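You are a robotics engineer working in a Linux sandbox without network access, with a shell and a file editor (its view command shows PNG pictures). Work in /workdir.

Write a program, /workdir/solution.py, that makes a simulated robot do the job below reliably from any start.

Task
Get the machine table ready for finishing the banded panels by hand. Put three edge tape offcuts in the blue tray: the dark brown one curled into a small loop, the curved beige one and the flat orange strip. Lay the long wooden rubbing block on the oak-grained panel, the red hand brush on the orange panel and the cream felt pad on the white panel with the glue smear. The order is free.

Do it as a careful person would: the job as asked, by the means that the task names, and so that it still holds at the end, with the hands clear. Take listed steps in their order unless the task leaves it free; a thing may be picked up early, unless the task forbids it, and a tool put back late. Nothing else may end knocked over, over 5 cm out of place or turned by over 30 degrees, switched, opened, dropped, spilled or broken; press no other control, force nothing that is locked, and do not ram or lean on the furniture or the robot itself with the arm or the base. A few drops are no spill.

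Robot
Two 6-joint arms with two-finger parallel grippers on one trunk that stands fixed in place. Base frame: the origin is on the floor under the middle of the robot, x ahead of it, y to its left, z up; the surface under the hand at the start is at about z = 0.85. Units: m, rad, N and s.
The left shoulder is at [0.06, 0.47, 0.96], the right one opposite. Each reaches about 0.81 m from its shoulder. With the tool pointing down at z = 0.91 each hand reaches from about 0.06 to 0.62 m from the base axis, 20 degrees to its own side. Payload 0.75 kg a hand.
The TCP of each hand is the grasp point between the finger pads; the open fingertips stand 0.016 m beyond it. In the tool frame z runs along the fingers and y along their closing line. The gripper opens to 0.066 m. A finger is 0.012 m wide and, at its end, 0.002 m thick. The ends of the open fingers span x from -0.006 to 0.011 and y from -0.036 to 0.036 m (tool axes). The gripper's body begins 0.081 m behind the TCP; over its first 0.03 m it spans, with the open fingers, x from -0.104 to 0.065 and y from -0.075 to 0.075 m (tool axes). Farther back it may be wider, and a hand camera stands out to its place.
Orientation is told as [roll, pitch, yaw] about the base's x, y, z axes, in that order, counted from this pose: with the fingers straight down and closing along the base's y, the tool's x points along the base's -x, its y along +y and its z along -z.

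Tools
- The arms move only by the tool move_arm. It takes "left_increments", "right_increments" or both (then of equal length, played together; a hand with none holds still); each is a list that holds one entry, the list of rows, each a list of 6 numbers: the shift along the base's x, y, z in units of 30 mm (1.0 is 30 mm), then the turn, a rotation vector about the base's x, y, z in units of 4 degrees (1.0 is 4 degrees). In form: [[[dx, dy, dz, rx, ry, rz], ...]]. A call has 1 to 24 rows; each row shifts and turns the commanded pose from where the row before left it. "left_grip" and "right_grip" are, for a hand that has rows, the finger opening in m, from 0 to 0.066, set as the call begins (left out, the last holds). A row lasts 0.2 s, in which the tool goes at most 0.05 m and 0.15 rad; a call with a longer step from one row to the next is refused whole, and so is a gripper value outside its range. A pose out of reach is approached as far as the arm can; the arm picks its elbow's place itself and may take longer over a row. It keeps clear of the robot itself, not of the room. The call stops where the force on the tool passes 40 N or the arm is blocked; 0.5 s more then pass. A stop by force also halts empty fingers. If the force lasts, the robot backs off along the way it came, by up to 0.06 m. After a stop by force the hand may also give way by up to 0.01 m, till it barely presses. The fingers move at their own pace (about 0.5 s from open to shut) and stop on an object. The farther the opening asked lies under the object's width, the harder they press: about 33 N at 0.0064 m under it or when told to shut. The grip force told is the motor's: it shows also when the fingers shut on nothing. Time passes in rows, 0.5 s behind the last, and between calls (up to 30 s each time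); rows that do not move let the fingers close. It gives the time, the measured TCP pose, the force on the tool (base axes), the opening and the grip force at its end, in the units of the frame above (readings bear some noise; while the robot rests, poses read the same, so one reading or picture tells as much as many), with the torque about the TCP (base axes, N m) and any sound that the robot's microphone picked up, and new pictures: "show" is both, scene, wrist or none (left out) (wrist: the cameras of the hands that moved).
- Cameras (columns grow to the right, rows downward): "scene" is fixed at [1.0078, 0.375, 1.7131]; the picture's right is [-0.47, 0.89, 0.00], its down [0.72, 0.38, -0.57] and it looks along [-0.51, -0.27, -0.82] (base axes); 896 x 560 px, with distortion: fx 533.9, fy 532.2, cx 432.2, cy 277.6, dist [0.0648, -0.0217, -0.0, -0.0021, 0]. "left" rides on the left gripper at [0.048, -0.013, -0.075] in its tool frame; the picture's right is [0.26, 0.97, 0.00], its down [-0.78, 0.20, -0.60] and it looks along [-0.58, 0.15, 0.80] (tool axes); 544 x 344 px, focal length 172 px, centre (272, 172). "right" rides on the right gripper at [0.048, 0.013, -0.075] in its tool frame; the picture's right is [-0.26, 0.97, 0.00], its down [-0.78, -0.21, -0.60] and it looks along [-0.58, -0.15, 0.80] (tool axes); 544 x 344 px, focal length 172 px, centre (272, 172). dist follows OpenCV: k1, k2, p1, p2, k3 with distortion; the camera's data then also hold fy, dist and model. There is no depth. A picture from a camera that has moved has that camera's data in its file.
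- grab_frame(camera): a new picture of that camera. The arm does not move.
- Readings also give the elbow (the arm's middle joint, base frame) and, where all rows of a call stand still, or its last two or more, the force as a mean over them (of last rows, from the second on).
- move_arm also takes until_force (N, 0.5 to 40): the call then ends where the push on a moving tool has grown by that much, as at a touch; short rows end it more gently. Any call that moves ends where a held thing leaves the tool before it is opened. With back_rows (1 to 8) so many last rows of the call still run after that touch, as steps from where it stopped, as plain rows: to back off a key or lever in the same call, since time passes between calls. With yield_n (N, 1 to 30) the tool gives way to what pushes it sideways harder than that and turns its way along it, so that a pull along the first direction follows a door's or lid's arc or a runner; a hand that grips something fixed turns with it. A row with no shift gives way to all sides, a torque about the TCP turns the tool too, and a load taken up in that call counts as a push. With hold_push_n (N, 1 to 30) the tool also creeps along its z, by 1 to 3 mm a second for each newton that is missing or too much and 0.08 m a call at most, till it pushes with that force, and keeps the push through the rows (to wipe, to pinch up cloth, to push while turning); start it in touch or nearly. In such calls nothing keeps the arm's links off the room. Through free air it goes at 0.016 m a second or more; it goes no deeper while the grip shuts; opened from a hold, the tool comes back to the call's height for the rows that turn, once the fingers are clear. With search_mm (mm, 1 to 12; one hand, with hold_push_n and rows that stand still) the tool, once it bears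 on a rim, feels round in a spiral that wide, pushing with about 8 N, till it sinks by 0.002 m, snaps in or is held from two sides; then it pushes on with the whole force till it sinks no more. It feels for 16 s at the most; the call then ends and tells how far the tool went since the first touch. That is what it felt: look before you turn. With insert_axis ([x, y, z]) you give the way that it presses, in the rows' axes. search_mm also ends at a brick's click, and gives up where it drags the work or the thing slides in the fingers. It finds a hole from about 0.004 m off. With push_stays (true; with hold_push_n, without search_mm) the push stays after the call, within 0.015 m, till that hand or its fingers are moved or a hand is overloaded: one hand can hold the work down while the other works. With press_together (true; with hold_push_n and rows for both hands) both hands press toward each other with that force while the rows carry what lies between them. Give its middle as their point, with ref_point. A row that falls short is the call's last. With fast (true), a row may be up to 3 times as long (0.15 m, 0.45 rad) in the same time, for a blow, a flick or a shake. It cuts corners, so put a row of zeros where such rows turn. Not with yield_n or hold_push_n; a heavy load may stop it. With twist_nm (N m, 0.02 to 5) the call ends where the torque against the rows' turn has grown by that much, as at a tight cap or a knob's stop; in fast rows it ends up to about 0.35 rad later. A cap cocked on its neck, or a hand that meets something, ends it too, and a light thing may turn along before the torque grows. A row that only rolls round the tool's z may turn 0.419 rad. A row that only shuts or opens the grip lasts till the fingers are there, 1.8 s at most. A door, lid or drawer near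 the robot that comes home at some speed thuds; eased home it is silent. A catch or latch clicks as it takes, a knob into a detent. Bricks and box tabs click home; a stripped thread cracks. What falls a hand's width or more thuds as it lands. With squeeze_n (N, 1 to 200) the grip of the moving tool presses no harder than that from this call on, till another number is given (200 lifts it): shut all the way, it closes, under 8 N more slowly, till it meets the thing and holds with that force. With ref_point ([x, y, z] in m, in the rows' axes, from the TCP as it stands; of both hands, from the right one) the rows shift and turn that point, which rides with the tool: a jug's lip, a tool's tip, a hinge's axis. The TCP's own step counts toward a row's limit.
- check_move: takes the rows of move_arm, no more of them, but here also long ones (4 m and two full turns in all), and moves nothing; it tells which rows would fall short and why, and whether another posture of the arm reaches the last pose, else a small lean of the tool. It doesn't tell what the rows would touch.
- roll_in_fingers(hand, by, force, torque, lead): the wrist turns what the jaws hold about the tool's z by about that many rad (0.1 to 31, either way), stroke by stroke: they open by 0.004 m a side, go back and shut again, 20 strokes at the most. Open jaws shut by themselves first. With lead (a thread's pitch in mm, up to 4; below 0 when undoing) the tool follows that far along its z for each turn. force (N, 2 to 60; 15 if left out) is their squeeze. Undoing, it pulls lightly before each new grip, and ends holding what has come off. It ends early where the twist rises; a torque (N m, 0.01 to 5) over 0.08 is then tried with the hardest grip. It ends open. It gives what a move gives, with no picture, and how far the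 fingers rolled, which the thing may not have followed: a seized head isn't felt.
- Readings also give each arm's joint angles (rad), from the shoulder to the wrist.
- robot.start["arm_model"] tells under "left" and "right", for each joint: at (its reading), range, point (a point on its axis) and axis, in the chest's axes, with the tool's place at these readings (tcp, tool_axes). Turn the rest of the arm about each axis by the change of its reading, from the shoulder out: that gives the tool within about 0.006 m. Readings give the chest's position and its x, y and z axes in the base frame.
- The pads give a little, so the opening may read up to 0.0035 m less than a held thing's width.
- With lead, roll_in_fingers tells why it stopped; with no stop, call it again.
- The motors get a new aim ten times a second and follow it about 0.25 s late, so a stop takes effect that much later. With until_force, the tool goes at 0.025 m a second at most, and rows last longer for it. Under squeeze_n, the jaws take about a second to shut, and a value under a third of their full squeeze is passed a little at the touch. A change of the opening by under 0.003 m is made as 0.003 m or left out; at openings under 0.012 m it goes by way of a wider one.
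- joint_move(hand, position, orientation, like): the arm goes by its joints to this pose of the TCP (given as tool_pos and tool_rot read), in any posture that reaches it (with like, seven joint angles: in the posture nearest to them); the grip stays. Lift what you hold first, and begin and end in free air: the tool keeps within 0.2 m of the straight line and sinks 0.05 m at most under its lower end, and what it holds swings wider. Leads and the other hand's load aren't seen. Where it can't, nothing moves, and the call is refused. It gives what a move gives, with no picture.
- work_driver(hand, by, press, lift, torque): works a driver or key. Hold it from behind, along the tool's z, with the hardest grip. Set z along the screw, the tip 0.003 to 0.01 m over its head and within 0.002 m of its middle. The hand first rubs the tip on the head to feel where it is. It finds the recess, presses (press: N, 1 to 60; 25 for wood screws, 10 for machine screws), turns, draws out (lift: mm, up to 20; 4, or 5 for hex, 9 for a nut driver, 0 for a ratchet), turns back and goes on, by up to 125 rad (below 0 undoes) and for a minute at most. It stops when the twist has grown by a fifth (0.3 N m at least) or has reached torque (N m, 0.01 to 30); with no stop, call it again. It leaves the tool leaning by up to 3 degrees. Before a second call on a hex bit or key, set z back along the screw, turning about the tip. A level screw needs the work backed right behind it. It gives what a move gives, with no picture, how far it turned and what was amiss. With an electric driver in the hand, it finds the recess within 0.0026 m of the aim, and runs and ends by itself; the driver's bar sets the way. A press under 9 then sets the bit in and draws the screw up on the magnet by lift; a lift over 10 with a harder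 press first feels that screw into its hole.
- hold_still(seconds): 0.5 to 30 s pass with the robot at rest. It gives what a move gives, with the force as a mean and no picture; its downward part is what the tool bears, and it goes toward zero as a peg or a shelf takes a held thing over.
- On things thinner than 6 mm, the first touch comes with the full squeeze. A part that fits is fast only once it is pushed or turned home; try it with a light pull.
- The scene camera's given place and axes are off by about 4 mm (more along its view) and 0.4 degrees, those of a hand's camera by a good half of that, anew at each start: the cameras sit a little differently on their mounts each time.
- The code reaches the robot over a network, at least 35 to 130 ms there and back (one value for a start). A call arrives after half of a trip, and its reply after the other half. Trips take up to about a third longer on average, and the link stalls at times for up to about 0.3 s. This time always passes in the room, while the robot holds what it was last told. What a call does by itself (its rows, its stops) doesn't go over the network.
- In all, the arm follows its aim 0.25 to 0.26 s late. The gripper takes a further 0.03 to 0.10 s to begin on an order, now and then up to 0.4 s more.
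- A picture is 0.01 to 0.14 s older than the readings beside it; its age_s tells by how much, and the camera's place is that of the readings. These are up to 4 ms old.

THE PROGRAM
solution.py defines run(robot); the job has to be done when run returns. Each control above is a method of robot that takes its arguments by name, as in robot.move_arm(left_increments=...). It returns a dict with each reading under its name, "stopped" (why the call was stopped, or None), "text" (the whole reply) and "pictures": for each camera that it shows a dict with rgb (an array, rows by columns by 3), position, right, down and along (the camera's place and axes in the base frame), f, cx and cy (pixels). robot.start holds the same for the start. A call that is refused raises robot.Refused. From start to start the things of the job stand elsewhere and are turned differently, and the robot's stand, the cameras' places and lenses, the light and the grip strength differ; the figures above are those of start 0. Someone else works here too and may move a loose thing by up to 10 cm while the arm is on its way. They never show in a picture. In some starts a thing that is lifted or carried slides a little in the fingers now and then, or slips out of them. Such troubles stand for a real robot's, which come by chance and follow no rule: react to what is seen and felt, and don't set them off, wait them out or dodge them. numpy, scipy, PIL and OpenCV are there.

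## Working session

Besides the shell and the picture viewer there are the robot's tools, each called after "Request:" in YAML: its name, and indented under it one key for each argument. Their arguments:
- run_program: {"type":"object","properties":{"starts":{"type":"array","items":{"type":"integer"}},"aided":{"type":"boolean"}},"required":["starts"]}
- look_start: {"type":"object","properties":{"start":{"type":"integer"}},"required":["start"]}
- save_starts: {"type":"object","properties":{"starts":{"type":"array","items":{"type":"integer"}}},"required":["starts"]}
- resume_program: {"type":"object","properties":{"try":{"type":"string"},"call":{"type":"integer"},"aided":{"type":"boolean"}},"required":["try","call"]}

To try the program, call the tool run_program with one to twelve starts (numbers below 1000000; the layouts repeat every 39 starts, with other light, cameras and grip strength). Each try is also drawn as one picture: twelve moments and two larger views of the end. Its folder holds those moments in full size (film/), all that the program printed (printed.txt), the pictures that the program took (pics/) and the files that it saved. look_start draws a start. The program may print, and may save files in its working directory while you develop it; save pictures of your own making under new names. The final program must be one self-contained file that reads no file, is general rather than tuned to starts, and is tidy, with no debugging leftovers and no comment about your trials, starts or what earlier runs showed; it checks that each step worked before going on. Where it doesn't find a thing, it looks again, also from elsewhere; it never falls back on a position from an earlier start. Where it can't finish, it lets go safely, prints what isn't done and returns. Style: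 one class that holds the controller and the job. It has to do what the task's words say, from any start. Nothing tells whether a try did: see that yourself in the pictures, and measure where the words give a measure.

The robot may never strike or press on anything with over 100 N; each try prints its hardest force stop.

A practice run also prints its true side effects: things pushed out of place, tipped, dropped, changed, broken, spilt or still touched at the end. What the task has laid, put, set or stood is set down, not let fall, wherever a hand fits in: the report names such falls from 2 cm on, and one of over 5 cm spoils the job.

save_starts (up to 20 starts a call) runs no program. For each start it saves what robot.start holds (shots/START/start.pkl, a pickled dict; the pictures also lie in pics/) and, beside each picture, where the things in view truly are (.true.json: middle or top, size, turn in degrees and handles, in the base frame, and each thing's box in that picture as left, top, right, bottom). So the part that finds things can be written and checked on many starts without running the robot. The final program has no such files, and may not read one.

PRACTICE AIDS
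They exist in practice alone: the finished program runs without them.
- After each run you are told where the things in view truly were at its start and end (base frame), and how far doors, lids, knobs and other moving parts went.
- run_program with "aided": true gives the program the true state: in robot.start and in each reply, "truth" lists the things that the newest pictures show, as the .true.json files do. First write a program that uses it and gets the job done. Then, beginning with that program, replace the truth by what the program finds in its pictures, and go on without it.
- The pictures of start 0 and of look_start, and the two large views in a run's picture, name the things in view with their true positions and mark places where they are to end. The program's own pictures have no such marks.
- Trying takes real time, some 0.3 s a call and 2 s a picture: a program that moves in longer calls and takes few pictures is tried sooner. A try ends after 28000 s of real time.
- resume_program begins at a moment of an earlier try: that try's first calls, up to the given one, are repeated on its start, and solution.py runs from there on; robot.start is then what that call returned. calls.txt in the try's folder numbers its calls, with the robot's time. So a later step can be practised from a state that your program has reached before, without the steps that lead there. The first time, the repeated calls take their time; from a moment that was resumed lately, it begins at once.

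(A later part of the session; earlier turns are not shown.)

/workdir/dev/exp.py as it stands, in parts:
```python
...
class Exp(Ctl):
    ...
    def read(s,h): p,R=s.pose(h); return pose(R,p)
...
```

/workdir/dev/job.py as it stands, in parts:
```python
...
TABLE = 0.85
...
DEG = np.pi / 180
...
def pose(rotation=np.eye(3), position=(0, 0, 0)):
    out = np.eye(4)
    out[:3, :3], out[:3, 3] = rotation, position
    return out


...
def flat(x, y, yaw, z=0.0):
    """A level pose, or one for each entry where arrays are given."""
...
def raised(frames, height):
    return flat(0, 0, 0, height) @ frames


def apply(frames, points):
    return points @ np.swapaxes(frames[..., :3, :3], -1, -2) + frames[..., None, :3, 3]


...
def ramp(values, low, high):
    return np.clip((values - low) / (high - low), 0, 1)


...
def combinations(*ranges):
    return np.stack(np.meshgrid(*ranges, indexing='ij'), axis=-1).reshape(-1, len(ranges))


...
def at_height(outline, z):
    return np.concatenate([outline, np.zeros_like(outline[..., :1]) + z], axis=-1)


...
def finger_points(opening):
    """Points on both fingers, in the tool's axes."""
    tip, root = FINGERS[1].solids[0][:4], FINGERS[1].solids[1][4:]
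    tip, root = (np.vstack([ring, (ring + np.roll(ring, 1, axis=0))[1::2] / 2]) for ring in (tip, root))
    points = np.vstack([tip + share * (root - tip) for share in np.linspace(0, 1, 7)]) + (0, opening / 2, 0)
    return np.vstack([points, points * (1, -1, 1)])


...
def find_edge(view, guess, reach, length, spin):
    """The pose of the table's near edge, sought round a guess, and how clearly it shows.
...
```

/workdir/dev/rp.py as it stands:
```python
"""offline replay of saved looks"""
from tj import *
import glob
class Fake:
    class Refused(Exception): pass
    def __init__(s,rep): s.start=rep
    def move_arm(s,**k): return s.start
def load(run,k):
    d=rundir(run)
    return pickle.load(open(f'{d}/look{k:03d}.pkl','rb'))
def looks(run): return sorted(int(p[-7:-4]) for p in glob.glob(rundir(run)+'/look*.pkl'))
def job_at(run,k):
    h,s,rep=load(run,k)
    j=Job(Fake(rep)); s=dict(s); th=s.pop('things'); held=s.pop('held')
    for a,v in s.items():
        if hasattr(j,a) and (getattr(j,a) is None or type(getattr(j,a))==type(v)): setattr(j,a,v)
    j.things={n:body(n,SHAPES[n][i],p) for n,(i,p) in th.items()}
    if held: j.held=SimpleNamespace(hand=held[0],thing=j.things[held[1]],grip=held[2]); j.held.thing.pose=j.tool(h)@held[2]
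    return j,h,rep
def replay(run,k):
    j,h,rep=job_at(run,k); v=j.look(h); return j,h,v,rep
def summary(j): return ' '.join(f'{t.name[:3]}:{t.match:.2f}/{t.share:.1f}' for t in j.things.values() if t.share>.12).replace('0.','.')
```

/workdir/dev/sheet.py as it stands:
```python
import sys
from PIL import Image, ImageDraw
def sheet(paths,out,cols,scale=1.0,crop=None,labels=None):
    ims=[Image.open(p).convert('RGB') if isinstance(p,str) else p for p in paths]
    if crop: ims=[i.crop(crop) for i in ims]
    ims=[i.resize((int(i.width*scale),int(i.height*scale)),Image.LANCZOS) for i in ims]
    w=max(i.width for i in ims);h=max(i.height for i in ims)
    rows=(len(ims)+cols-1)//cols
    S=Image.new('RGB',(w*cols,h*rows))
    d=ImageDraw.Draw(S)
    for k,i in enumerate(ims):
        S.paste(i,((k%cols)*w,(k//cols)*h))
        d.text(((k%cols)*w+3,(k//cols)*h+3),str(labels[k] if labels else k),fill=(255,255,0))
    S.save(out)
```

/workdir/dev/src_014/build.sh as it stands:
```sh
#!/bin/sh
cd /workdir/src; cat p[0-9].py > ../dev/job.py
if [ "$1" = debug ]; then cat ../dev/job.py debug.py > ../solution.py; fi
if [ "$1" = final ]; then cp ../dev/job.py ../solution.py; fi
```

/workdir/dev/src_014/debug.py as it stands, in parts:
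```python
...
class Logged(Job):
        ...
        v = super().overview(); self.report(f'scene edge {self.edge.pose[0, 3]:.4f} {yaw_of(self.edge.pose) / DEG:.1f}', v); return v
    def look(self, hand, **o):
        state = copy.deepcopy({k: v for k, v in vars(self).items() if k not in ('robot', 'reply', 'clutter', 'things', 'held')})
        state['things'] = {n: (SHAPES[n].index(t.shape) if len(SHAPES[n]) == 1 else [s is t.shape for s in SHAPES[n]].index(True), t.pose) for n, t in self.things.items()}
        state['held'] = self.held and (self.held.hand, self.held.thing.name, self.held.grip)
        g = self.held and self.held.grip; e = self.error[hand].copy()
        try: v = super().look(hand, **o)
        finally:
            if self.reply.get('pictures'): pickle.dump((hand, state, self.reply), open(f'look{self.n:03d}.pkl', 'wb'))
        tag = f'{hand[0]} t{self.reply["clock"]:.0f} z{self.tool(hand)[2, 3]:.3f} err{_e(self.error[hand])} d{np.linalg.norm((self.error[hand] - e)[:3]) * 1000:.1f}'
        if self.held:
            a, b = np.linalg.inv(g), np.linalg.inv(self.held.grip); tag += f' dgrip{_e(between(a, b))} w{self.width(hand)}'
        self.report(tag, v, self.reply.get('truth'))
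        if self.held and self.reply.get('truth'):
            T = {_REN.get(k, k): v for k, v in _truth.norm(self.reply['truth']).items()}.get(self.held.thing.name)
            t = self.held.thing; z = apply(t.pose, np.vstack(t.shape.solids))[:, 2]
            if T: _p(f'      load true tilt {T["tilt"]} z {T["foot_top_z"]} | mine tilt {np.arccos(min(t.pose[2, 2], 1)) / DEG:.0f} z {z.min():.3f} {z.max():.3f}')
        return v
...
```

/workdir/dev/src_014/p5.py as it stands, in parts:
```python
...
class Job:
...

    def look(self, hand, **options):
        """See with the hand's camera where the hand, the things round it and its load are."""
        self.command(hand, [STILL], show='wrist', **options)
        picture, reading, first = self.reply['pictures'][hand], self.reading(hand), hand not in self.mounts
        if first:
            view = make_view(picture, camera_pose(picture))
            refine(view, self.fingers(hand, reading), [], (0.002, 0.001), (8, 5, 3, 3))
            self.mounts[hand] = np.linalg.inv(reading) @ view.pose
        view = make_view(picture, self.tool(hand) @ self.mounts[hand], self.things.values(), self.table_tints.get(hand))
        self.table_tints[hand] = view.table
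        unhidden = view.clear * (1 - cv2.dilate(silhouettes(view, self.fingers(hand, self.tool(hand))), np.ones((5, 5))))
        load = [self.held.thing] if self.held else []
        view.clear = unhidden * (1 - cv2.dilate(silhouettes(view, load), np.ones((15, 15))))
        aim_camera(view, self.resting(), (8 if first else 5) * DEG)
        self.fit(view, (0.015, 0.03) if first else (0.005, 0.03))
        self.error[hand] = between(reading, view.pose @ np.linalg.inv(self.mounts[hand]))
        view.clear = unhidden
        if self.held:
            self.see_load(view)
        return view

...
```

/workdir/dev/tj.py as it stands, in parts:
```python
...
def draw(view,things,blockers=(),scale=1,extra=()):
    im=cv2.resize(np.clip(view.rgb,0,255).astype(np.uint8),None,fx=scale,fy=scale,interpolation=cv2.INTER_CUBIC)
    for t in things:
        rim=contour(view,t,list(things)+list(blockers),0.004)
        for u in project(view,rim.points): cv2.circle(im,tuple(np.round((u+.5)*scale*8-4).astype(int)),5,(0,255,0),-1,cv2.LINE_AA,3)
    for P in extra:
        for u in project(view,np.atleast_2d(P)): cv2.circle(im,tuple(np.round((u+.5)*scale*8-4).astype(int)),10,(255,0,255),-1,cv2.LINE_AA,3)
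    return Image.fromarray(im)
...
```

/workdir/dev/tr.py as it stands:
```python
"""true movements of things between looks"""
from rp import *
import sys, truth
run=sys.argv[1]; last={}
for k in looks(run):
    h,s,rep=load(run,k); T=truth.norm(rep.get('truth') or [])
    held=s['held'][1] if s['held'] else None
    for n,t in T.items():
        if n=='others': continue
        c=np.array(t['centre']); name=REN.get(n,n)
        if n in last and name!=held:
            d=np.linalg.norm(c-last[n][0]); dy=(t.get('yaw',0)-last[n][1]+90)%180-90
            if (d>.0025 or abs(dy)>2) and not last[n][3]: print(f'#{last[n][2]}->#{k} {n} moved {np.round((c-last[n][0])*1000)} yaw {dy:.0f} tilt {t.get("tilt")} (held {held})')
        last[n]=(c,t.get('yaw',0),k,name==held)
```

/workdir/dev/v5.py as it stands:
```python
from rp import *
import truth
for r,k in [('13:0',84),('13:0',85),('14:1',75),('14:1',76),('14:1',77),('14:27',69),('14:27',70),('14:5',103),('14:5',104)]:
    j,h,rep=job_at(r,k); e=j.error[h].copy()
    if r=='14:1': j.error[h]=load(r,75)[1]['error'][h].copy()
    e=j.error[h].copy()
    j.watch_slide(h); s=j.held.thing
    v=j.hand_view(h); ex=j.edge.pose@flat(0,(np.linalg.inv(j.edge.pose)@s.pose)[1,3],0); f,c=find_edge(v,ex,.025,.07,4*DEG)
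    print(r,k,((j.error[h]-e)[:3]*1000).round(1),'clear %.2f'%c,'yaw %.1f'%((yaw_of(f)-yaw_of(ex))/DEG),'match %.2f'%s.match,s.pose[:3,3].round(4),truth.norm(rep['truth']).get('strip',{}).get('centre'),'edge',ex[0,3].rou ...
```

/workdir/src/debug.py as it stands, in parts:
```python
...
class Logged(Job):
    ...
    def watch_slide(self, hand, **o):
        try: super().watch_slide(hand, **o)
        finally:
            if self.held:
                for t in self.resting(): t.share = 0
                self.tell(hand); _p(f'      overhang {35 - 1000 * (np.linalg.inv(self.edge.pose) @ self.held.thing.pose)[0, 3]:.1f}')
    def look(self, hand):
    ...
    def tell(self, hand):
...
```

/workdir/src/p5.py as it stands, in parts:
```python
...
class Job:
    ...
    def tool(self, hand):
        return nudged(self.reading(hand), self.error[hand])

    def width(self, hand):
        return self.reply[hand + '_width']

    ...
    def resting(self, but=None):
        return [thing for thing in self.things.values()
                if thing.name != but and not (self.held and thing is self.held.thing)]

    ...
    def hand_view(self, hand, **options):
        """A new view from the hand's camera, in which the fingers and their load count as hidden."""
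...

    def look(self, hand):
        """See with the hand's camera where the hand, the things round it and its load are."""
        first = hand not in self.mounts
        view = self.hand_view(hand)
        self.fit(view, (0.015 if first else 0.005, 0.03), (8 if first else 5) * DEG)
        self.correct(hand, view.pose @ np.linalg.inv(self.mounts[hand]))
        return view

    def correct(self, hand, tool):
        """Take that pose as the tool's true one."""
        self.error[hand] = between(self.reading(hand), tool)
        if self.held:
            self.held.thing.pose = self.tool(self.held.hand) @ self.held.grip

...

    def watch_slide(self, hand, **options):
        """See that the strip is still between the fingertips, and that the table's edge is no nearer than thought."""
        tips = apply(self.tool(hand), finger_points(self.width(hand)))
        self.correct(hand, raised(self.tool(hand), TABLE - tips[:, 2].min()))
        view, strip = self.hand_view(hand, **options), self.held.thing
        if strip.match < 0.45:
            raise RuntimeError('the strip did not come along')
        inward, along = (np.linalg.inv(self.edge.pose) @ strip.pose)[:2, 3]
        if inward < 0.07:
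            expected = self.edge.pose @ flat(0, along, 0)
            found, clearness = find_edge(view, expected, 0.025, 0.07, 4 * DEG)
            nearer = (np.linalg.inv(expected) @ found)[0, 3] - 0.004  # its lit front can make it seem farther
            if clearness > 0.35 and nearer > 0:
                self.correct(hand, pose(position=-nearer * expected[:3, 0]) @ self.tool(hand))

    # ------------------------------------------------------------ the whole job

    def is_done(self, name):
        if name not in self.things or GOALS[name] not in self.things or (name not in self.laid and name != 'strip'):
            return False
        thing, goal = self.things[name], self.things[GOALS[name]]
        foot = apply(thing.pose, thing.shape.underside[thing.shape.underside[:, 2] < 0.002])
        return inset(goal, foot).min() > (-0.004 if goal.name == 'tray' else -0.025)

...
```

```bash
cd /workdir/src; python - <<'E'
def sub(f,a,b,n=1):
    s=open(f).read(); assert s.count(a)>=1,(f,a); open(f,'w').write(s.replace(a,b) if n==0 else s.replace(a,b,n))
def cut(f,a,b,new):
    s=open(f).read(); i=s.index(a); j=s.index(b,i); open(f,'w').write(s[:i]+new+s[j:])
f='p5.py'
sub(f,'''    def look(self, hand):''','''    def look(self, hand, **options):''')
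sub(f,'''        view = self.hand_view(hand)
''','''        view = self.hand_view(hand, **options)
''')
cut(f,'    def watch_slide','    # ------------------------------------------------------------ the whole job','''    def watch_slide(self, hand, **options):
        """See that the strip is still between the fingertips, and that the table's edge is no nearer than thought."""
        strip = self.held.thing
        inward, along = (np.linalg.inv(self.edge.pose) @ strip.pose)[:2, 3]
        if inward > 0.08:
            self.look(hand, **options)
        else:
            tips = apply(self.tool(hand), finger_points(self.width(hand)))
            self.correct(hand, raised(self.tool(hand), TABLE - tips[:, 2].min()))
            expected = self.edge.pose @ flat(0, along, 0)
            found, clearness = find_edge(self.hand_view(hand, **options), expected, 0.025, 0.15, 4 * DEG)
            nearer = (np.linalg.inv(expected) @ found)[0, 3] - 0.004  # its lit front can make it seem farther
            if clearness > 0.35 and nearer > 0:
                self.correct(hand, pose(position=-nearer * expected[:3, 0]) @ self.tool(hand))
        if strip.match < 0.45:
            raise RuntimeError('the strip did not come along')

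''')
f='debug.py'
sub(f,'''    def look(self, hand):
        v = super().look(hand); self.tell(hand); return v''','''    def look(self, hand, **o):
        v = super().look(hand, **o)
        if not o: self.tell(hand)
        return v''')
sub(f,"                for t in self.resting(): t.share = 0\n","")
E
./build.sh debug; cd ../dev; export OMP_NUM_THREADS=1 OPENBLAS_NUM_THREADS=1; sed -i 's/\.025,\.07,4/.025,.15,4/' v5.py; python v5.py
```

```text
13:0 84 [0.  0.  0.6] clear 1.01 yaw -0.2 match 0.99 [ 0.2593 -0.2457  0.8494] [0.26, -0.243, 0.85] edge 0.222
13:0 85 [0.  0.  0.8] clear 0.99 yaw 0.5 match 0.99 [ 0.236  -0.2495  0.8506] [0.237, -0.246, 0.85] edge 0.222
14:1 75 [0.  0.  2.1] clear 0.82 yaw 0.3 match 0.98 [ 0.2785 -0.2962  0.8507] [0.281, -0.296, 0.851] edge 0.2207
14:1 76 [0.  0.  1.8] clear 0.78 yaw 0.5 match 0.98 [ 0.2262 -0.2916  0.8506] [0.229, -0.292, 0.851] edge 0.2207
14:1 77 [0.  0.  4.3] clear 0.68 yaw 1.0 match 0.96 [ 0.2182 -0.2957  0.8528] [0.222, -0.296, 0.85] edge 0.2207
14:27 69 [0. 0. 0.] clear 0.92 yaw 1.0 match 0.98 [ 0.2631 -0.2309  0.8498] [0.261, -0.232, 0.852] edge 0.223
14:27 70 [0.  0.  0.7] clear 0.98 yaw 0.3 match 0.98 [ 0.2365 -0.234   0.85  ] [0.236, -0.233, 0.85] edge 0.223
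14:5 103 [0.  0.  4.7] clear 0.04 yaw 3.5 match 0.92 [ 0.2588 -0.2225  0.8547] [0.263, -0.228, 0.853] edge 0.223
14:5 104 [0.  0.  4.6] clear 0.00 yaw 3.8 match 0.98 [ 0.2377 -0.2183  0.8545] [0.242, -0.224, 0.853] edge 0.223
```

```bash
cd /workdir/dev; export OMP_NUM_THREADS=1 OPENBLAS_NUM_THREADS=1; python - <<'E'
from rp import *
from sheet import sheet
j,h,rep=job_at('14:5',103); v=j.hand_view(h); s=j.held.thing
red,yellow,light=np.moveaxis(v.tint,-1,0); bare=ramp(np.hypot(red, yellow), 0.06, 0.03) * ramp(light, -0.7, -0.2)
ex=j.edge.pose@flat(0,(np.linalg.inv(j.edge.pose)@s.pose)[1,3],0)
P=apply(ex,at_height(combinations([0],np.linspace(-.15,.15,61)),0))
print(v.table)
sheet([draw(v,[s],extra=[P]),Image.fromarray(np.uint8(bare*v.clear*200+55*v.clear)).convert('RGB')],'../view/a.png',2)
E
```

```text
[-0.0242 -0.0936  5.194 ]
```

View /workdir/view/a.png

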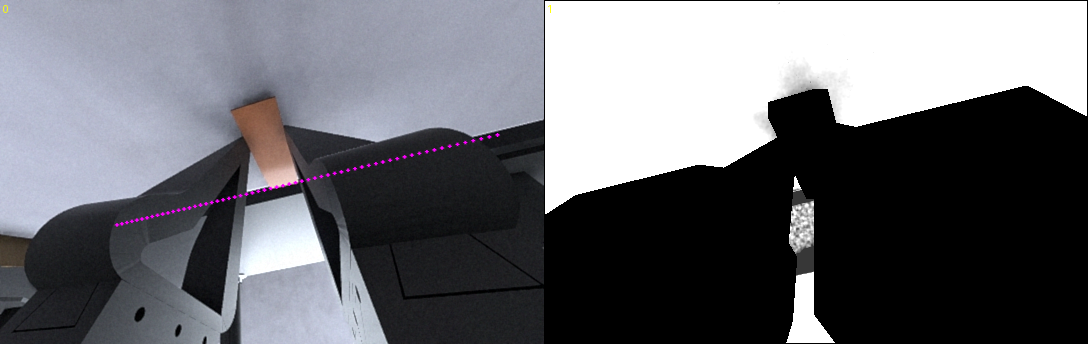

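Request:
run_program:
  starts: [1,27,5]
  aided: true

```text
start 1: the program ran to its end; ended at 342 s after 236 calls; force stops 1, the hardest at 40 N; side effects: none; picture: runs/015_start1/film.png
truly, at the start (base frame, m): curled dark offcut middle [0.402, 0.125, 0.859], turned -129.0 degrees; blue offcut tray middle [0.46, -0.04, 0.872], turned 90.0 degrees; curled tape offcut middle [0.291, -0.02, 0.861], turned -156.0 degrees; wooden rubbing block middle [0.42, -0.26, 0.866], turned 0.0 degrees; oak drawer panel middle [0.63, -0.14, 0.859], turned 90.0 degrees; hand brush middle [0.386, 0.368, 0.889], turned -26.0 degrees; orange shelf panel middle [0.716, 0.169, 0.859], turned 35.0 degrees; hard felt pad middle [0.285, -0.178, 0.862], turned 124.0 degrees; white door panel middle [0.47, -0.39, 0.859], turned 0.0 degrees; tape offcut middle [0.476, -0.177, 0.85], turned -79.0 degrees; tape offcut middle [0.421, -0.027, 0.854], turned 90.0 degrees; tape offcut middle [0.446, -0.039, 0.854], turned 90.0 degrees; tape offcut middle [0.473, -0.031, 0.854], turned 90.0 degrees; part label middle [0.63, -0.14, 0.868], turned 90.0 degrees; tool drawer middle [0.362, -0.247, 0.677], slid to 0.0 (shut 0.0, open 0.34); spares drawer middle [0.362, 0.213, 0.677], slid to 0.0 (shut 0.0, open 0.34)
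truly, at the end (base frame, m): curled dark offcut middle [0.478, -0.009, 0.864], turned -67.0 degrees; blue offcut tray middle [0.46, -0.041, 0.872], turned 90.0 degrees; curled tape offcut middle [0.426, -0.052, 0.866], turned -105.0 degrees; wooden rubbing block middle [0.622, -0.169, 0.884], turned -120.0 degrees; oak drawer panel middle [0.63, -0.14, 0.859], turned 90.0 degrees; hand brush middle [0.678, 0.159, 0.886], turned 13.0 degrees; orange shelf panel middle [0.716, 0.169, 0.859], turned 35.0 degrees; hard felt pad middle [0.465, -0.388, 0.88], turned 137.0 degrees; white door panel middle [0.47, -0.39, 0.859], turned 0.0 degrees; tape offcut middle [0.478, -0.052, 0.855], turned 1.0 degrees; glue pot lid middle [0.62, 0.49, 0.976], turned to -0.0 degrees (shut 0.0, open 105.0); pressure roller middle [0.63, 0.358, 0.884], turned to 0.0 degrees (shut 0.0, open 360.0); ring spanner middle [0.433, 0.723, 0.854], turned -155.0 degrees; tool drawer middle [0.362, -0.247, 0.677], slid to 0.0 (shut 0.0, open 0.34); glue roller middle [0.686, 0.372, 0.884], turned to 0.0 degrees (shut 0.0, open 360.0); spares drawer middle [0.362, 0.213, 0.677], slid to 0.0 (shut 0.0, open 0.34)
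truly, parts that move: tool drawer slides from 0 (shut) to 340 (open) mm: 0 at the start, 0 to 0 on the way, 0 at the end; spares drawer slides from 0 (shut) to 340 (open) mm: 0 at the start, 0 to 0 on the way, 0 at the end; glue pot lid turns from 0 (shut) to 105 (open) degrees: -0 at the start, -0 to -0 on the way, -0 at the end; pressure roller turns from 0 (shut) to 360 (open) degrees: 0 at the start, 0 to 0 on the way, 0 at the end; glue roller turns from 0 (shut) to 360 (open) degrees: 0 at the start, 0 to 0 on the way, 0 at the end; main switch turns from 0 (shut) to 60 (open) degrees: 60 at the start, 60 to 60 on the way, 60 at the end
Trying again: the block has moved.
Trying again: stopped in row 1 (left hand): the force on the tool passed its limit at 40 N (the readings are from after the stop); the commanded pose is now the measured one.
Done: all six things are seen in their places.

start 27: the program ran to its end; ended at 281 s after 187 calls; force stops 0; side effects: none; picture: runs/015_start27/film.png
truly, at the start (base frame, m): curled dark offcut middle [0.38, 0.16, 0.859], turned -8.0 degrees; blue offcut tray middle [0.482, -0.09, 0.872], turned 90.0 degrees; curled tape offcut middle [0.267, -0.082, 0.861], turned 26.0 degrees; wooden rubbing block middle [0.415, -0.305, 0.866], turned 3.0 degrees; oak drawer panel middle [0.652, -0.19, 0.859], turned 90.0 degrees; hand brush middle [0.479, 0.169, 0.889], turned 94.0 degrees; orange shelf panel middle [0.754, 0.136, 0.859], turned 145.0 degrees; hard felt pad middle [0.374, -0.128, 0.862], turned -86.0 degrees; white door panel middle [0.536, -0.452, 0.859], turned 171.0 degrees; tape offcut middle [0.533, -0.241, 0.85], turned 119.0 degrees; tape offcut middle [0.443, -0.077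, 0.854], turned 90.0 degrees; tape offcut middle [0.468, -0.089, 0.854], turned 90.0 degrees; tape offcut middle [0.495, -0.081, 0.854], turned 90.0 degrees; spares drawer middle [0.362, 0.163, 0.677], slid to 0.0 (shut 0.0, open 0.34); part label middle [0.652, -0.19, 0.868], turned 90.0 degrees
truly, at the end (base frame, m): curled dark offcut middle [0.502, -0.066, 0.864], turned -65.0 degrees; blue offcut tray middle [0.486, -0.088, 0.872], turned 91.0 degrees; curled tape offcut middle [0.445, -0.105, 0.866], turned -100.0 degrees; wooden rubbing block middle [0.652, -0.211, 0.884], turned 52.0 degrees; oak drawer panel middle [0.652, -0.19, 0.859], turned 90.0 degrees; hand brush middle [0.755, 0.126, 0.907], turned 152.0 degrees; orange shelf panel middle [0.754, 0.136, 0.859], turned 145.0 degrees; hard felt pad middle [0.533, -0.455, 0.88], turned -135.0 degrees; white door panel middle [0.536, -0.452, 0.859], turned 171.0 degrees; tape offcut middle [0.501, -0.105, 0.855], turned 175.0 degrees; glue pot lid middle [0.62, 0.44, 0.976], turned to -0.0 degrees (shut 0.0, open 105.0); ring spanner middle [0.433, 0.673, 0.854], turned -155.0 degrees; pressure roller middle [0.63, 0.308, 0.884], turned to 0.0 degrees (shut 0.0, open 360.0); tape offcut middle [0.469, -0.092, 0.854], turned 91.0 degrees; tool drawer middle [0.362, -0.297, 0.677], slid to 0.0 (shut 0.0, open 0.34); tape offcut middle [0.445, -0.077, 0.854], turned 91.0 degrees
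truly, parts that move: spares drawer slides from 0 (shut) to 340 (open) mm: 0 at the start, 0 to 0 on the way, 0 at the end; glue pot lid turns from 0 (shut) to 105 (open) degrees: -0 at the start, -0 to -0 on the way, -0 at the end; pressure roller turns from 0 (shut) to 360 (open) degrees: 0 at the start, 0 to 0 on the way, 0 at the end; tool drawer slides from 0 (shut) to 340 (open) mm: 0 at the start, 0 to 0 on the way, 0 at the end; glue roller turns from 0 (shut) to 360 (open) degrees: 0 at the start, 0 to 0 on the way, 0 at the end; wing screw turns from 0 (shut) to 180 (open) degrees: 0 at the start, 0 to 0 on the way, 0 at the end
Done: all six things are seen in their places.

start 5: the program ran to its end; ended at 335 s after 221 calls; force stops 0; side effects: none; picture: runs/015_start5/film.png
truly, at the start (base frame, m): curled dark offcut middle [0.434, 0.148, 0.859], turned -175.0 degrees; blue offcut tray middle [0.51, -0.09, 0.872], turned 90.0 degrees; curled tape offcut middle [0.279, -0.016, 0.861], turned -22.0 degrees; wooden rubbing block middle [0.511, -0.292, 0.866], turned 171.0 degrees; oak drawer panel middle [0.68, -0.19, 0.859], turned 90.0 degrees; hand brush middle [0.411, 0.233, 0.889], turned 3.0 degrees; orange shelf panel middle [0.733, 0.149, 0.859], turned -174.0 degrees; hard felt pad middle [0.309, -0.286, 0.862], turned 96.0 degrees; white door panel middle [0.547, -0.478, 0.859], turned 9.0 degrees; tape offcut middle [0.55, -0.211, 0.85], turned -167.0 degrees; tape offcut middle [0.471, -0.077, 0.854], turned 90.0 degrees; tape offcut middle [0.496, -0.089, 0.854], turned 90.0 degrees; tape offcut middle [0.523, -0.081, 0.854], turned 90.0 degrees; part label middle [0.68, -0.19, 0.868], turned 90.0 degrees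; tool drawer middle [0.362, -0.297, 0.677], slid to 0.0 (shut 0.0, open 0.34); spares drawer middle [0.362, 0.163, 0.677], slid to 0.0 (shut 0.0, open 0.34)
truly, at the end (base frame, m): curled dark offcut middle [0.53, -0.056, 0.864], turned 118.0 degrees; blue offcut tray middle [0.509, -0.089, 0.872], turned 90.0 degrees; curled tape offcut middle [0.474, -0.104, 0.867], turned -95.0 degrees; wooden rubbing block middle [0.669, -0.213, 0.884], turned -126.0 degrees; oak drawer panel middle [0.68, -0.19, 0.859], turned 90.0 degrees; hand brush middle [0.704, 0.162, 0.907], turned -34.0 degrees; orange shelf panel middle [0.733, 0.149, 0.859], turned -174.0 degrees; hard felt pad middle [0.535, -0.482, 0.88], turned 57.0 degrees; white door panel middle [0.547, -0.478, 0.859], turned 9.0 degrees; tape offcut middle [0.523, -0.117, 0.855], turned 6.0 degrees; glue pot lid middle [0.62, 0.44, 0.976], turned to -0.0 degrees (shut 0.0, open 105.0); ring spanner middle [0.433, 0.673, 0.854], turned -155.0 degrees; pressure roller middle [0.63, 0.308, 0.884], turned to 0.0 degrees (shut 0.0, open 360.0); tool drawer middle [0.362, -0.297, 0.677], slid to 0.0 (shut 0.0, open 0.34); tape offcut middle [0.47, -0.076, 0.854], turned 90.0 degrees; tape offcut middle [0.495, -0.088, 0.854], turned 90.0 degrees
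truly, parts that move: tool drawer slides from 0 (shut) to 340 (open) mm: 0 at the start, 0 to 0 on the way, 0 at the end; spares drawer slides from 0 (shut) to 340 (open) mm: 0 at the start, 0 to 0 on the way, 0 at the end; glue pot lid turns from 0 (shut) to 105 (open) degrees: -0 at the start, -0 to -0 on the way, -0 at the end; pressure roller turns from 0 (shut) to 360 (open) degrees: 0 at the start, 0 to 0 on the way, 0 at the end; glue roller turns from 0 (shut) to 360 (open) degrees: 0 at the start, 0 to 0 on the way, 0 at the end
Trying again: the block has moved.
Trying again: the fingers shut beside the pad.
Done: all six things are seen in their places.
```

```bash
cd /workdir/runs/015_start1; awk '/PLAN brush/{f=1} /PLAN pad/{f=0} f' log.txt | cut -c1-190 | head -40; tail -1 log.txt
```

```text
PLAN brush c9 cost 5.9 (1.3) left at [-4.9 0.0] tilt 35 open 0.06 
  #4 c12 l t25 z0.972 err[-1.3 7.3 -1.0][-4.1 -0.4 3.2] d7.9 tra:.91/.4 ora:.81/.6 bru:.94/.7 loo:.98/1.0
    settle x1 miss[-1.1 -0.8 1.2][-0.3 -0.2 0.2] F[0.0, -1.0, 5.9]
  #5 c14 l t27 z0.956 err[-1.4 8.8 -1.3][-4.1 -0.3 3.4] d1.5 tra:.82/.4 ora:.79/.6 bru:.93/.7 loo:.99/1.0
    settle x1 miss[0.2 1.1 1.0][-0.0 0.2 0.4] F[2.5, 1.8, 8.0]
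    closed 0.0355 33.2
  #6 c18 l t32 z0.935 err[-1.3 9.9 -1.1][-4.1 -0.1 3.7] d1.1 dgrip[1.1 0.6 -0.0][0.8 -0.4 0.9] w0.0355 ora:.32/.2 bru:.94/.6<9> loo:.96/.7
      load true tilt 1 z [0.875, 0.956] | mine tilt 2 z 0.873 0.955
LAY brush c 18
    force [-23.8, 17.8, -5.0] c 19 span 0.559
  #7 c21 l t39 z0.962 err[-0.9 7.5 -2.9][-4.1 0.3 2.5] d3.0 w0.0355 ora:1.00/.3 bru:.98/.6
      load true tilt 15 z [0.869, 1.017] | mine tilt 14 z 0.904 0.999
    settle x1 miss[-0.6 -0.7 -1.0][0.4 0.0 -0.1] F[22.9, -16.3, -2.7]
  #8 c23 l t41 z0.941 err[-1.9 7.8 -2.6][-4.1 0.6 2.5] d1.1 w0.0355 ora:1.00/.3 bru:.98/.6
      load true tilt 16 z [0.845, 0.997] | mine tilt 15 z 0.882 0.979
    settle x4 miss[1.7 -2.3 3.7][-0.1 -1.0 -0.6] F[14.7, -12.7, 10.1]
    find brush near  False 
  #9 c31 l t50 z1.037 err[-2.5 3.8 -2.5][-3.8 0.4 1.8] d4.0 ora:.90/.4 bru:.38/.5<17>
    find brush near  False 
    find curve near  False 
  #10 c32 scene edge 0.2220 -0.2 tra:.65/1.0 ora:.83/.9 oak:.98/1.0 whi:.97/1.0 bru:.16/1.0 blo:1.00/1.0 pad:.95/1.0 str:1.00/.7 loo:.71/1.0 cur:.35/1.0
PLAN block c32 cost 2.2 (1.2) right at [-46.1 0.0] tilt 30 open 0.058 
  #11 c37 r t65 z0.982 err[-0.3 0.7 -0.1][-1.5 -1.3 2.3] d5.4 tra:.95/.4 oak:.94/.5 whi:.96/.7 blo:.98/.8 str:1.00/1.0
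    settle x2 miss[0.4 0.7 1.0][0.2 0.2 0.0] F[-6.1, -8.0, 0.7]
    find block near  True [-76.5 -0.7 0.0][0.0 0.0 -0.1] 0.75
  #12 c40 r t69 z0.916 err[0.9 1.8 0.5][-1.5 -0.8 2.8] d1.7 tra:.94/.2 oak:1.00/.4 whi:.95/.5 blo:1.00/.6 str:.79/.3
RECOVER c 40 None the block has moved
SURVEY
    find brush near  False 
  #13 c45 scene edge 0.2220 -0.2 tra:1.00/1.0 ora:.84/.9 oak:.97/1.0 whi:.98/1.0 bru:.12/1.0 blo:.98/1.0 pad:.94/1.0 str:.99/.7 loo:.96/1.0 cur:.89/1.0
  #14 c46 l t79 z1.076 err[-2.0 3.4 2.4][-4.2 -0.1 2.2] d5.0 tra:.93/.4 ora:.86/.8 oak:.94/.2 bru:.04/1.0<17> blo:1.00/.1 pad:.93/.8 loo:.98/1.0 cur:.99/1.0
  #15 c47 r t80 z1.073 err[2.0 -2.3 -2.9][-2.6 0.3 0.9] d5.4 tra:.91/.4 ora:.86/.3 oak:.98/.8 whi:.95/.9 bru:.08/.3<17> blo:.97/.8 pad:.90/.9 str:.96/.6 cur:.96/1.0
    find brush near  False 
    find brush near  False 
    find brush near  False 
    find brush near thorough True [19.5 29.8 0.0][0.0 0.0 -6.0] 0.94
  #16 c48 scene edge 0.2220 -0.2 tra:.99/1.0 ora:.90/.9 oak:.98/1.0 whi:.99/1.0 bru:.95/1.0 blo:.98/1.0 pad:.94/1.0 str:1.00/.7 loo:.96/1.0 cur:.88/1.0
PLAN brush c48 cost 4.0 (2.1) left at [-48.3 0.0] tilt 45 open 0.05 
  #17 c51 l t91 z0.974 err[-2.0 7.6 -0.2][-4.2 0.4 2.4] d4.9 ora:.99/.5 bru:.88/.7<24>
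    settle x2 miss[-0.8 0.6 -1.0][0.0 0.4 -0.1] F[-21.5, 12.3, -0.6]
real time 555 cpu 33
```

View /workdir/runs/015_start1/film.png

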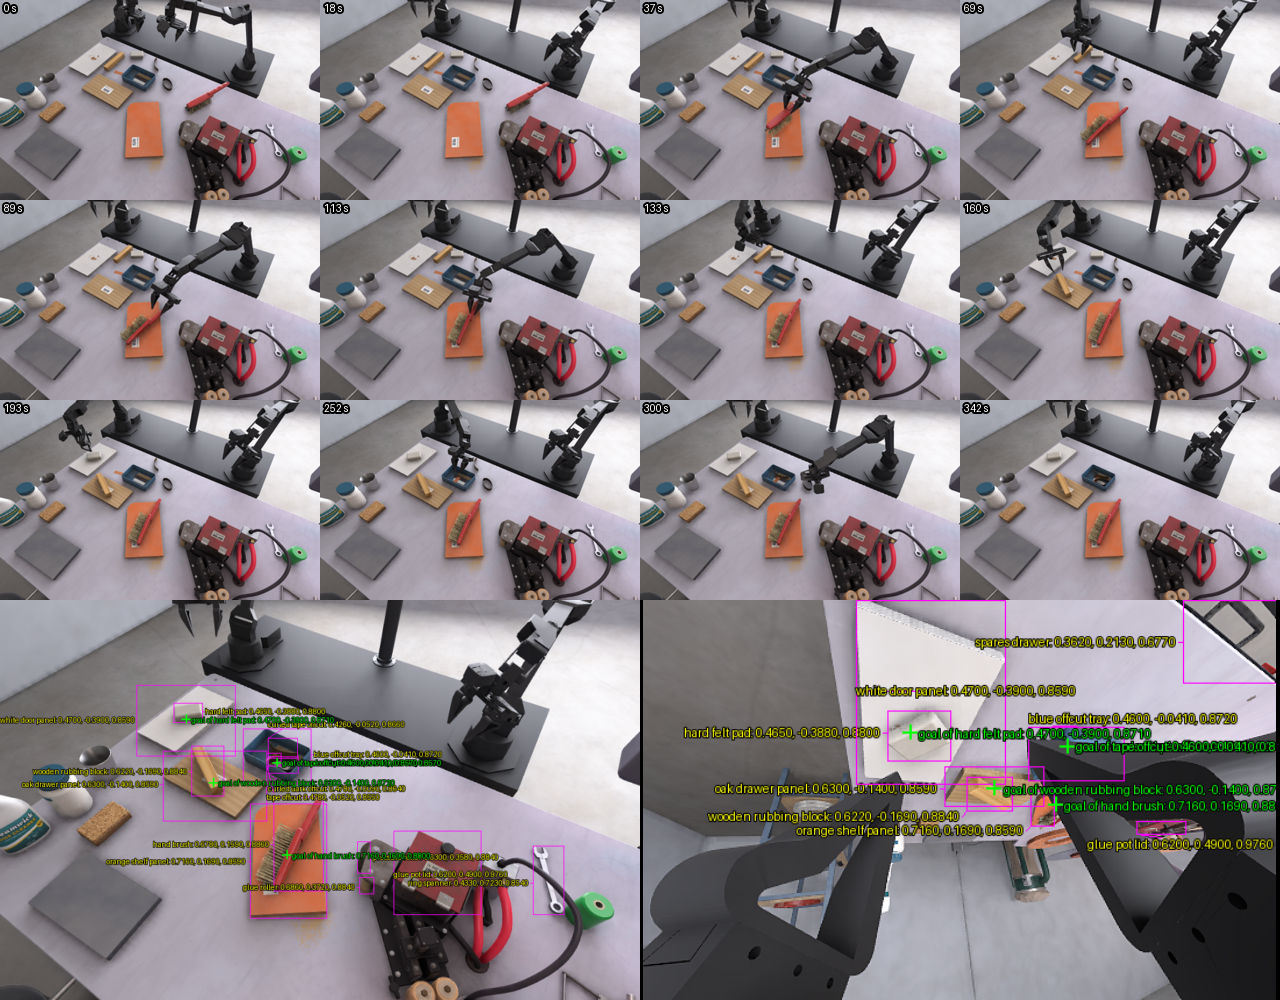

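```bash
cd /workdir/runs/015_start5; awk '/PLAN pad/{f=1} /PLAN strip/{f=0} f' log.txt | grep -v "find \|scene" | cut -c1-150 | head -24; cd /workdir/dev;  export OMP_NUM_THREADS=1 OPENBLAS_NUM_THREADS=1; for r in 1 27 5; do echo $r; python tr.py 15:$r | grep -v label | cut -c1-90; grep -h "closed\|overhang" ../runs/015_start$r/log.txt | tr -s ' \n' ' '; echo; done
```

```text
PLAN pad c81 cost 0.7 (0.3) right at [3.3 0.0] tilt -0 open 0.066 
  #26 c84 r t128 z0.979 err[0.3 -4.4 -1.2][-2.1 2.4 1.2] d8.0 tra:.88/.3 ora:.93/.1 oak:.96/.2 bru:.84/.2 blo:.98/.2 pad:.99/1.0 str:.98/.4 loo:.95/1.
    settle x1 miss[-0.8 0.5 -0.1][-0.2 0.2 -0.1] F[2.7, 0.9, 6.6]
  #27 c86 r t131 z0.906 err[-0.3 -4.5 -2.1][-2.0 2.3 1.5] d1.0 tra:.86/.2 pad:.97/1.0 loo:1.00/1.0 cur:.99/1.0
    settle x1 miss[-0.4 0.3 0.9][0.0 0.2 -0.0] F[1.1, 2.4, 7.1]
    closed 0.0429 0.2
RECOVER c 89 stopped in row 4 (right hand): the held thing left the tool; the commanded pose is now the measured one the fingers shut beside the pad
SURVEY
  #29 c95 l t145 z1.070 err[-7.7 3.8 4.8][-0.1 -1.6 -0.0] d0.9 ora:.84/.9 oak:.96/.2 bru:.93/1.0 loo:.94/.5 cur:.96/1.0
  #30 c96 r t146 z1.072 err[6.9 -2.2 -5.6][-1.3 2.9 2.8] d8.3 tra:.93/.4 ora:.96/.3 oak:.96/.8 whi:.94/.8 bru:.94/.4 blo:.95/1.0 pad:.92/.7 str:.91/1.
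PLAN pad c97 cost 0.7 (0.3) right at [3.3 0.0] tilt -0 open 0.066 
  #32 c100 r t153 z0.981 err[2.4 -6.9 -1.6][-2.0 2.6 1.6] d7.6 tra:.91/.3 ora:.96/.1 oak:.95/.2 bru:.85/.1 blo:1.00/.2 pad:.98/1.0 str:.99/.6 loo:.92/
    settle x2 miss[-0.4 -0.3 -1.2][-0.3 -0.1 0.2] F[-8.8, -8.5, -1.4]
  #33 c103 r t156 z0.905 err[1.0 -6.9 -2.1][-2.0 2.4 1.7] d1.5 tra:.86/.2 pad:.97/1.0 loo:1.00/1.0 cur:1.00/1.0
    settle x1 miss[-0.2 -1.8 0.2][-0.1 0.2 0.1] F[-1.0, 0.5, 4.9]
    closed 0.0442 7.1
  #34 c108 r t164 z0.900 err[0.6 -7.1 -2.5][-1.9 2.3 1.8] d0.6 dgrip[1.8 -0.0 8.3][-1.7 11.2 -4.9] w0.0444 pad:.79/.7 loo:.99/1.0 cur:1.00/.9
      load true tilt 0 z [0.878, 0.904] | mine tilt 11 z 0.862 0.903
  #35 c110 r t166 z0.929 err[0.9 -7.9 -2.2][-1.9 2.4 1.7] d0.9 w0.0444 pad:.75/.8 loo:1.00/1.0 cur:1.00/.9
      load true tilt 0 z [0.907, 0.933] | mine tilt 11 z 0.891 0.932
LAY pad c 110
  #36 c113 r t171 z0.935 err[-1.3 -1.2 -1.3][-0.7 3.0 1.0] d7.1 w0.0444 oak:.98/.4 whi:.98/.4 blo:.90/.5 pad:.72/.8
      load true tilt 11 z [0.905, 0.947] | mine tilt 1 z 0.904 0.931
    settle x2 miss[0.4 0.2 -0.7][-0.1 0.1 -0.0] F[-8.7, -0.1, -7.8]
1
#11->#12 block moved [-88.   4.   0.] yaw 0 tilt 0 (held None)
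 closed 0.0355 33.2 closed 0.0214 32.7 closed 0.0314 33.3 closed 0.0445 7.8 closed 0.0218 9.8 overhang -108.4 overhang -15.2 overhang 22.5 closed 0.0214 13.2 closed 0.0027 32.6 closed 0.0027 33.1 
27
#19->#20 tray moved [4. 1. 0.] yaw 1 tilt 0 (held pad)
 closed 0.0357 24.3 closed 0.0315 25.2 closed 0.0441 8.4 closed 0.0219 7.5 overhang -213.5 overhang -19.0 overhang 22.3 closed 0.0216 10.0 closed 0.003 25.5 closed 0.0048 25.1 
5
#11->#12 block moved [-51.  10.   0.] yaw 0 tilt 0 (held None)
 closed 0.0355 33.1 closed 0.0313 32.9 closed 0.0429 0.2 closed 0.0442 7.1 closed 0.0216 9.0 overhang -208.6 overhang -3.8 overhang 22.2 closed 0.0216 12.6 closed 0.0018 32.8 closed 0.0046 33.1 
```

```bash
cd /workdir; sed -n '86,90p' runs/015_start5/calls.txt | cut -c1-150; cat > solution.py <<'E'
def run(robot):
    S=[0.0]*6
    def mv(tag,rows,**k):
        r=robot.move_arm(right_increments=[rows],**k)
        print(tag,r['right_width'],r['right_finger_force'],(r['stopped'] or '')[:60],round(r['clock'],1))
        return r
    for sq,g in ((8,0.0),(12,0.0),(None,0.040),(8,0.0),(5,0.0),(None,0.043)):
        mv(f'close {sq} {g}',[S]*4,right_grip=g,squeeze_n=sq or 200)
        for _ in range(2): mv('  wait',[S]*4)
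        mv('  up',[[0,0,.4,0,0,0]]*2)
        r=mv('  wait',[S]*8,show='wrist')
        print('  ',[(t['centre'],t['size']) for t in r['truth'] if 'felt' in t['name']])
        mv('  down',[[0,0,-.4,0,0,0]]*2)
        mv('  open',[S]*5,right_grip=0.066)
E
```

```text
86 130.9 s move_arm
87 132.2 s move_arm
88 134.0 s move_arm
89 135.2 s move_arm
90 136.4 s move_arm
```

Request:
resume_program:
  try: "015_start5"
  call: 87
  aided: true

```text
start 5: the program ran to its end; ended at 200 s after 42 calls; force stops 0; side effects: none; picture: runs/016_start5/film.png
truly, at the start (base frame, m): curled dark offcut middle [0.434, 0.148, 0.859], turned -175.0 degrees; blue offcut tray middle [0.51, -0.09, 0.872], turned 90.0 degrees; curled tape offcut middle [0.279, -0.016, 0.861], turned -22.0 degrees; wooden rubbing block middle [0.511, -0.292, 0.866], turned 171.0 degrees; oak drawer panel middle [0.68, -0.19, 0.859], turned 90.0 degrees; hand brush middle [0.411, 0.233, 0.889], turned 3.0 degrees; orange shelf panel middle [0.733, 0.149, 0.859], turned -174.0 degrees; hard felt pad middle [0.309, -0.286, 0.862], turned 96.0 degrees; white door panel middle [0.547, -0.478, 0.859], turned 9.0 degrees; tape offcut middle [0.55, -0.211, 0.85], turned -167.0 degrees; tape offcut middle [0.471, -0.077, 0.854], turned 90.0 degrees; tape offcut middle [0.496, -0.089, 0.854], turned 90.0 degrees; tape offcut middle [0.523, -0.081, 0.854], turned 90.0 degrees; part label middle [0.68, -0.19, 0.868], turned 90.0 degrees; tool drawer middle [0.362, -0.297, 0.677], slid to 0.0 (shut 0.0, open 0.34); spares drawer middle [0.362, 0.163, 0.677], slid to 0.0 (shut 0.0, open 0.34)
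truly, at the end (base frame, m): curled dark offcut middle [0.434, 0.148, 0.859], turned -175.0 degrees; blue offcut tray middle [0.51, -0.09, 0.872], turned 90.0 degrees; curled tape offcut middle [0.279, -0.016, 0.861], turned -22.0 degrees; wooden rubbing block middle [0.669, -0.213, 0.884], turned -126.0 degrees; oak drawer panel middle [0.68, -0.19, 0.859], turned 90.0 degrees; hand brush middle [0.704, 0.162, 0.907], turned -34.0 degrees; orange shelf panel middle [0.733, 0.149, 0.859], turned -174.0 degrees; hard felt pad middle [0.31, -0.284, 0.862], turned 96.0 degrees; white door panel middle [0.547, -0.478, 0.859], turned 9.0 degrees; tape offcut middle [0.55, -0.211, 0.85], turned -167.0 degrees; tool drawer middle [0.362, -0.297, 0.677], slid to 0.0 (shut 0.0, open 0.34); tape offcut middle [0.471, -0.077, 0.854], turned 90.0 degrees; tape offcut middle [0.496, -0.089, 0.854], turned 90.0 degrees; tape offcut middle [0.523, -0.081, 0.854], turned 90.0 degrees; glue pot lid middle [0.62, 0.44, 0.976], turned to -0.0 degrees (shut 0.0, open 105.0); ring spanner middle [0.433, 0.673, 0.854], turned -155.0 degrees
truly, parts that move: tool drawer slides from 0 (shut) to 340 (open) mm: 0 at the start, 0 to 0 on the way, 0 at the end; spares drawer slides from 0 (shut) to 340 (open) mm: 0 at the start, 0 to 0 on the way, 0 at the end; glue pot lid turns from 0 (shut) to 105 (open) degrees: -0 at the start, -0 to -0 on the way, -0 at the end; pressure roller turns from 0 (shut) to 360 (open) degrees: 0 at the start, 0 to 0 on the way, 0 at the end; glue roller turns from 0 (shut) to 360 (open) degrees: 0 at the start, 0 to 0 on the way, 0 at the end
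close 8 0.0 0.0479 5.5  134.3
  wait 0.0464 5.9  135.7
  wait 0.0463 5.4  137.1
  up 0.0463 6.0  138.0
  wait 0.0463 5.7  140.2
   [([0.304, -0.29, 0.875], [0.085, 0.055, 0.025])]
  down 0.0463 5.3  141.2
  open 0.066 0.1  142.9
close 12 0.0 0.0437 9.5  146.5
  wait 0.0433 9.9  148.0
  wait 0.0432 9.5  149.8
  up 0.0432 9.2  150.8
  wait 0.0432 10.3  153.0
   [([0.304, -0.29, 0.877], [0.085, 0.055, 0.025])]
  down 0.0432 9.8  154.0
  open 0.066 0.0  155.7
close None 0.04 0.0419 12.8  157.7
  wait 0.0418 12.7  159.1
  wait 0.0418 13.0  160.4
  up 0.0418 11.7  161.4
  wait 0.0418 12.1  163.6
   [([0.304, -0.29, 0.877], [0.085, 0.055, 0.025])]
  down 0.0418 12.4  164.6
  open 0.0658 0.1  166.3
close 8 0.0 0.0478 4.7  168.5
  wait 0.0463 5.4  169.8
  wait 0.0463 5.7  171.2
  up 0.0463 5.7  172.2
  wait 0.0463 5.8  174.4
   [([0.304, -0.289, 0.875], [0.085, 0.055, 0.025])]
  down 0.0463 5.1  175.3
  open 0.066 0.1  177.1
close 5 0.0 0.0487 3.9  180.0
  wait 0.0487 3.4  181.3
  wait 0.0487 3.3  182.7
  up 0.0486 3.3  183.7
  wait 0.0486 3.9  185.8
   [([0.304, -0.289, 0.877], [0.085, 0.055, 0.025])]
  down 0.0486 3.1  186.8
  open 0.0656 0.1  188.6
close None 0.043 0.045 7.6 stopped in row 3 (right hand): the held thing left the tool; 190.4
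  wait 0.0446 6.3 stopped in row 4 (right hand): the held thing left the tool; 192.4
  wait 0.0443 8.3  193.7
  up 0.0443 8.6  194.7
  wait 0.0443 7.5  196.9
   [([0.305, -0.288, 0.88], [0.085, 0.055, 0.025])]
  down 0.0443 7.7  197.8
  open 0.066 0.1  199.6
```

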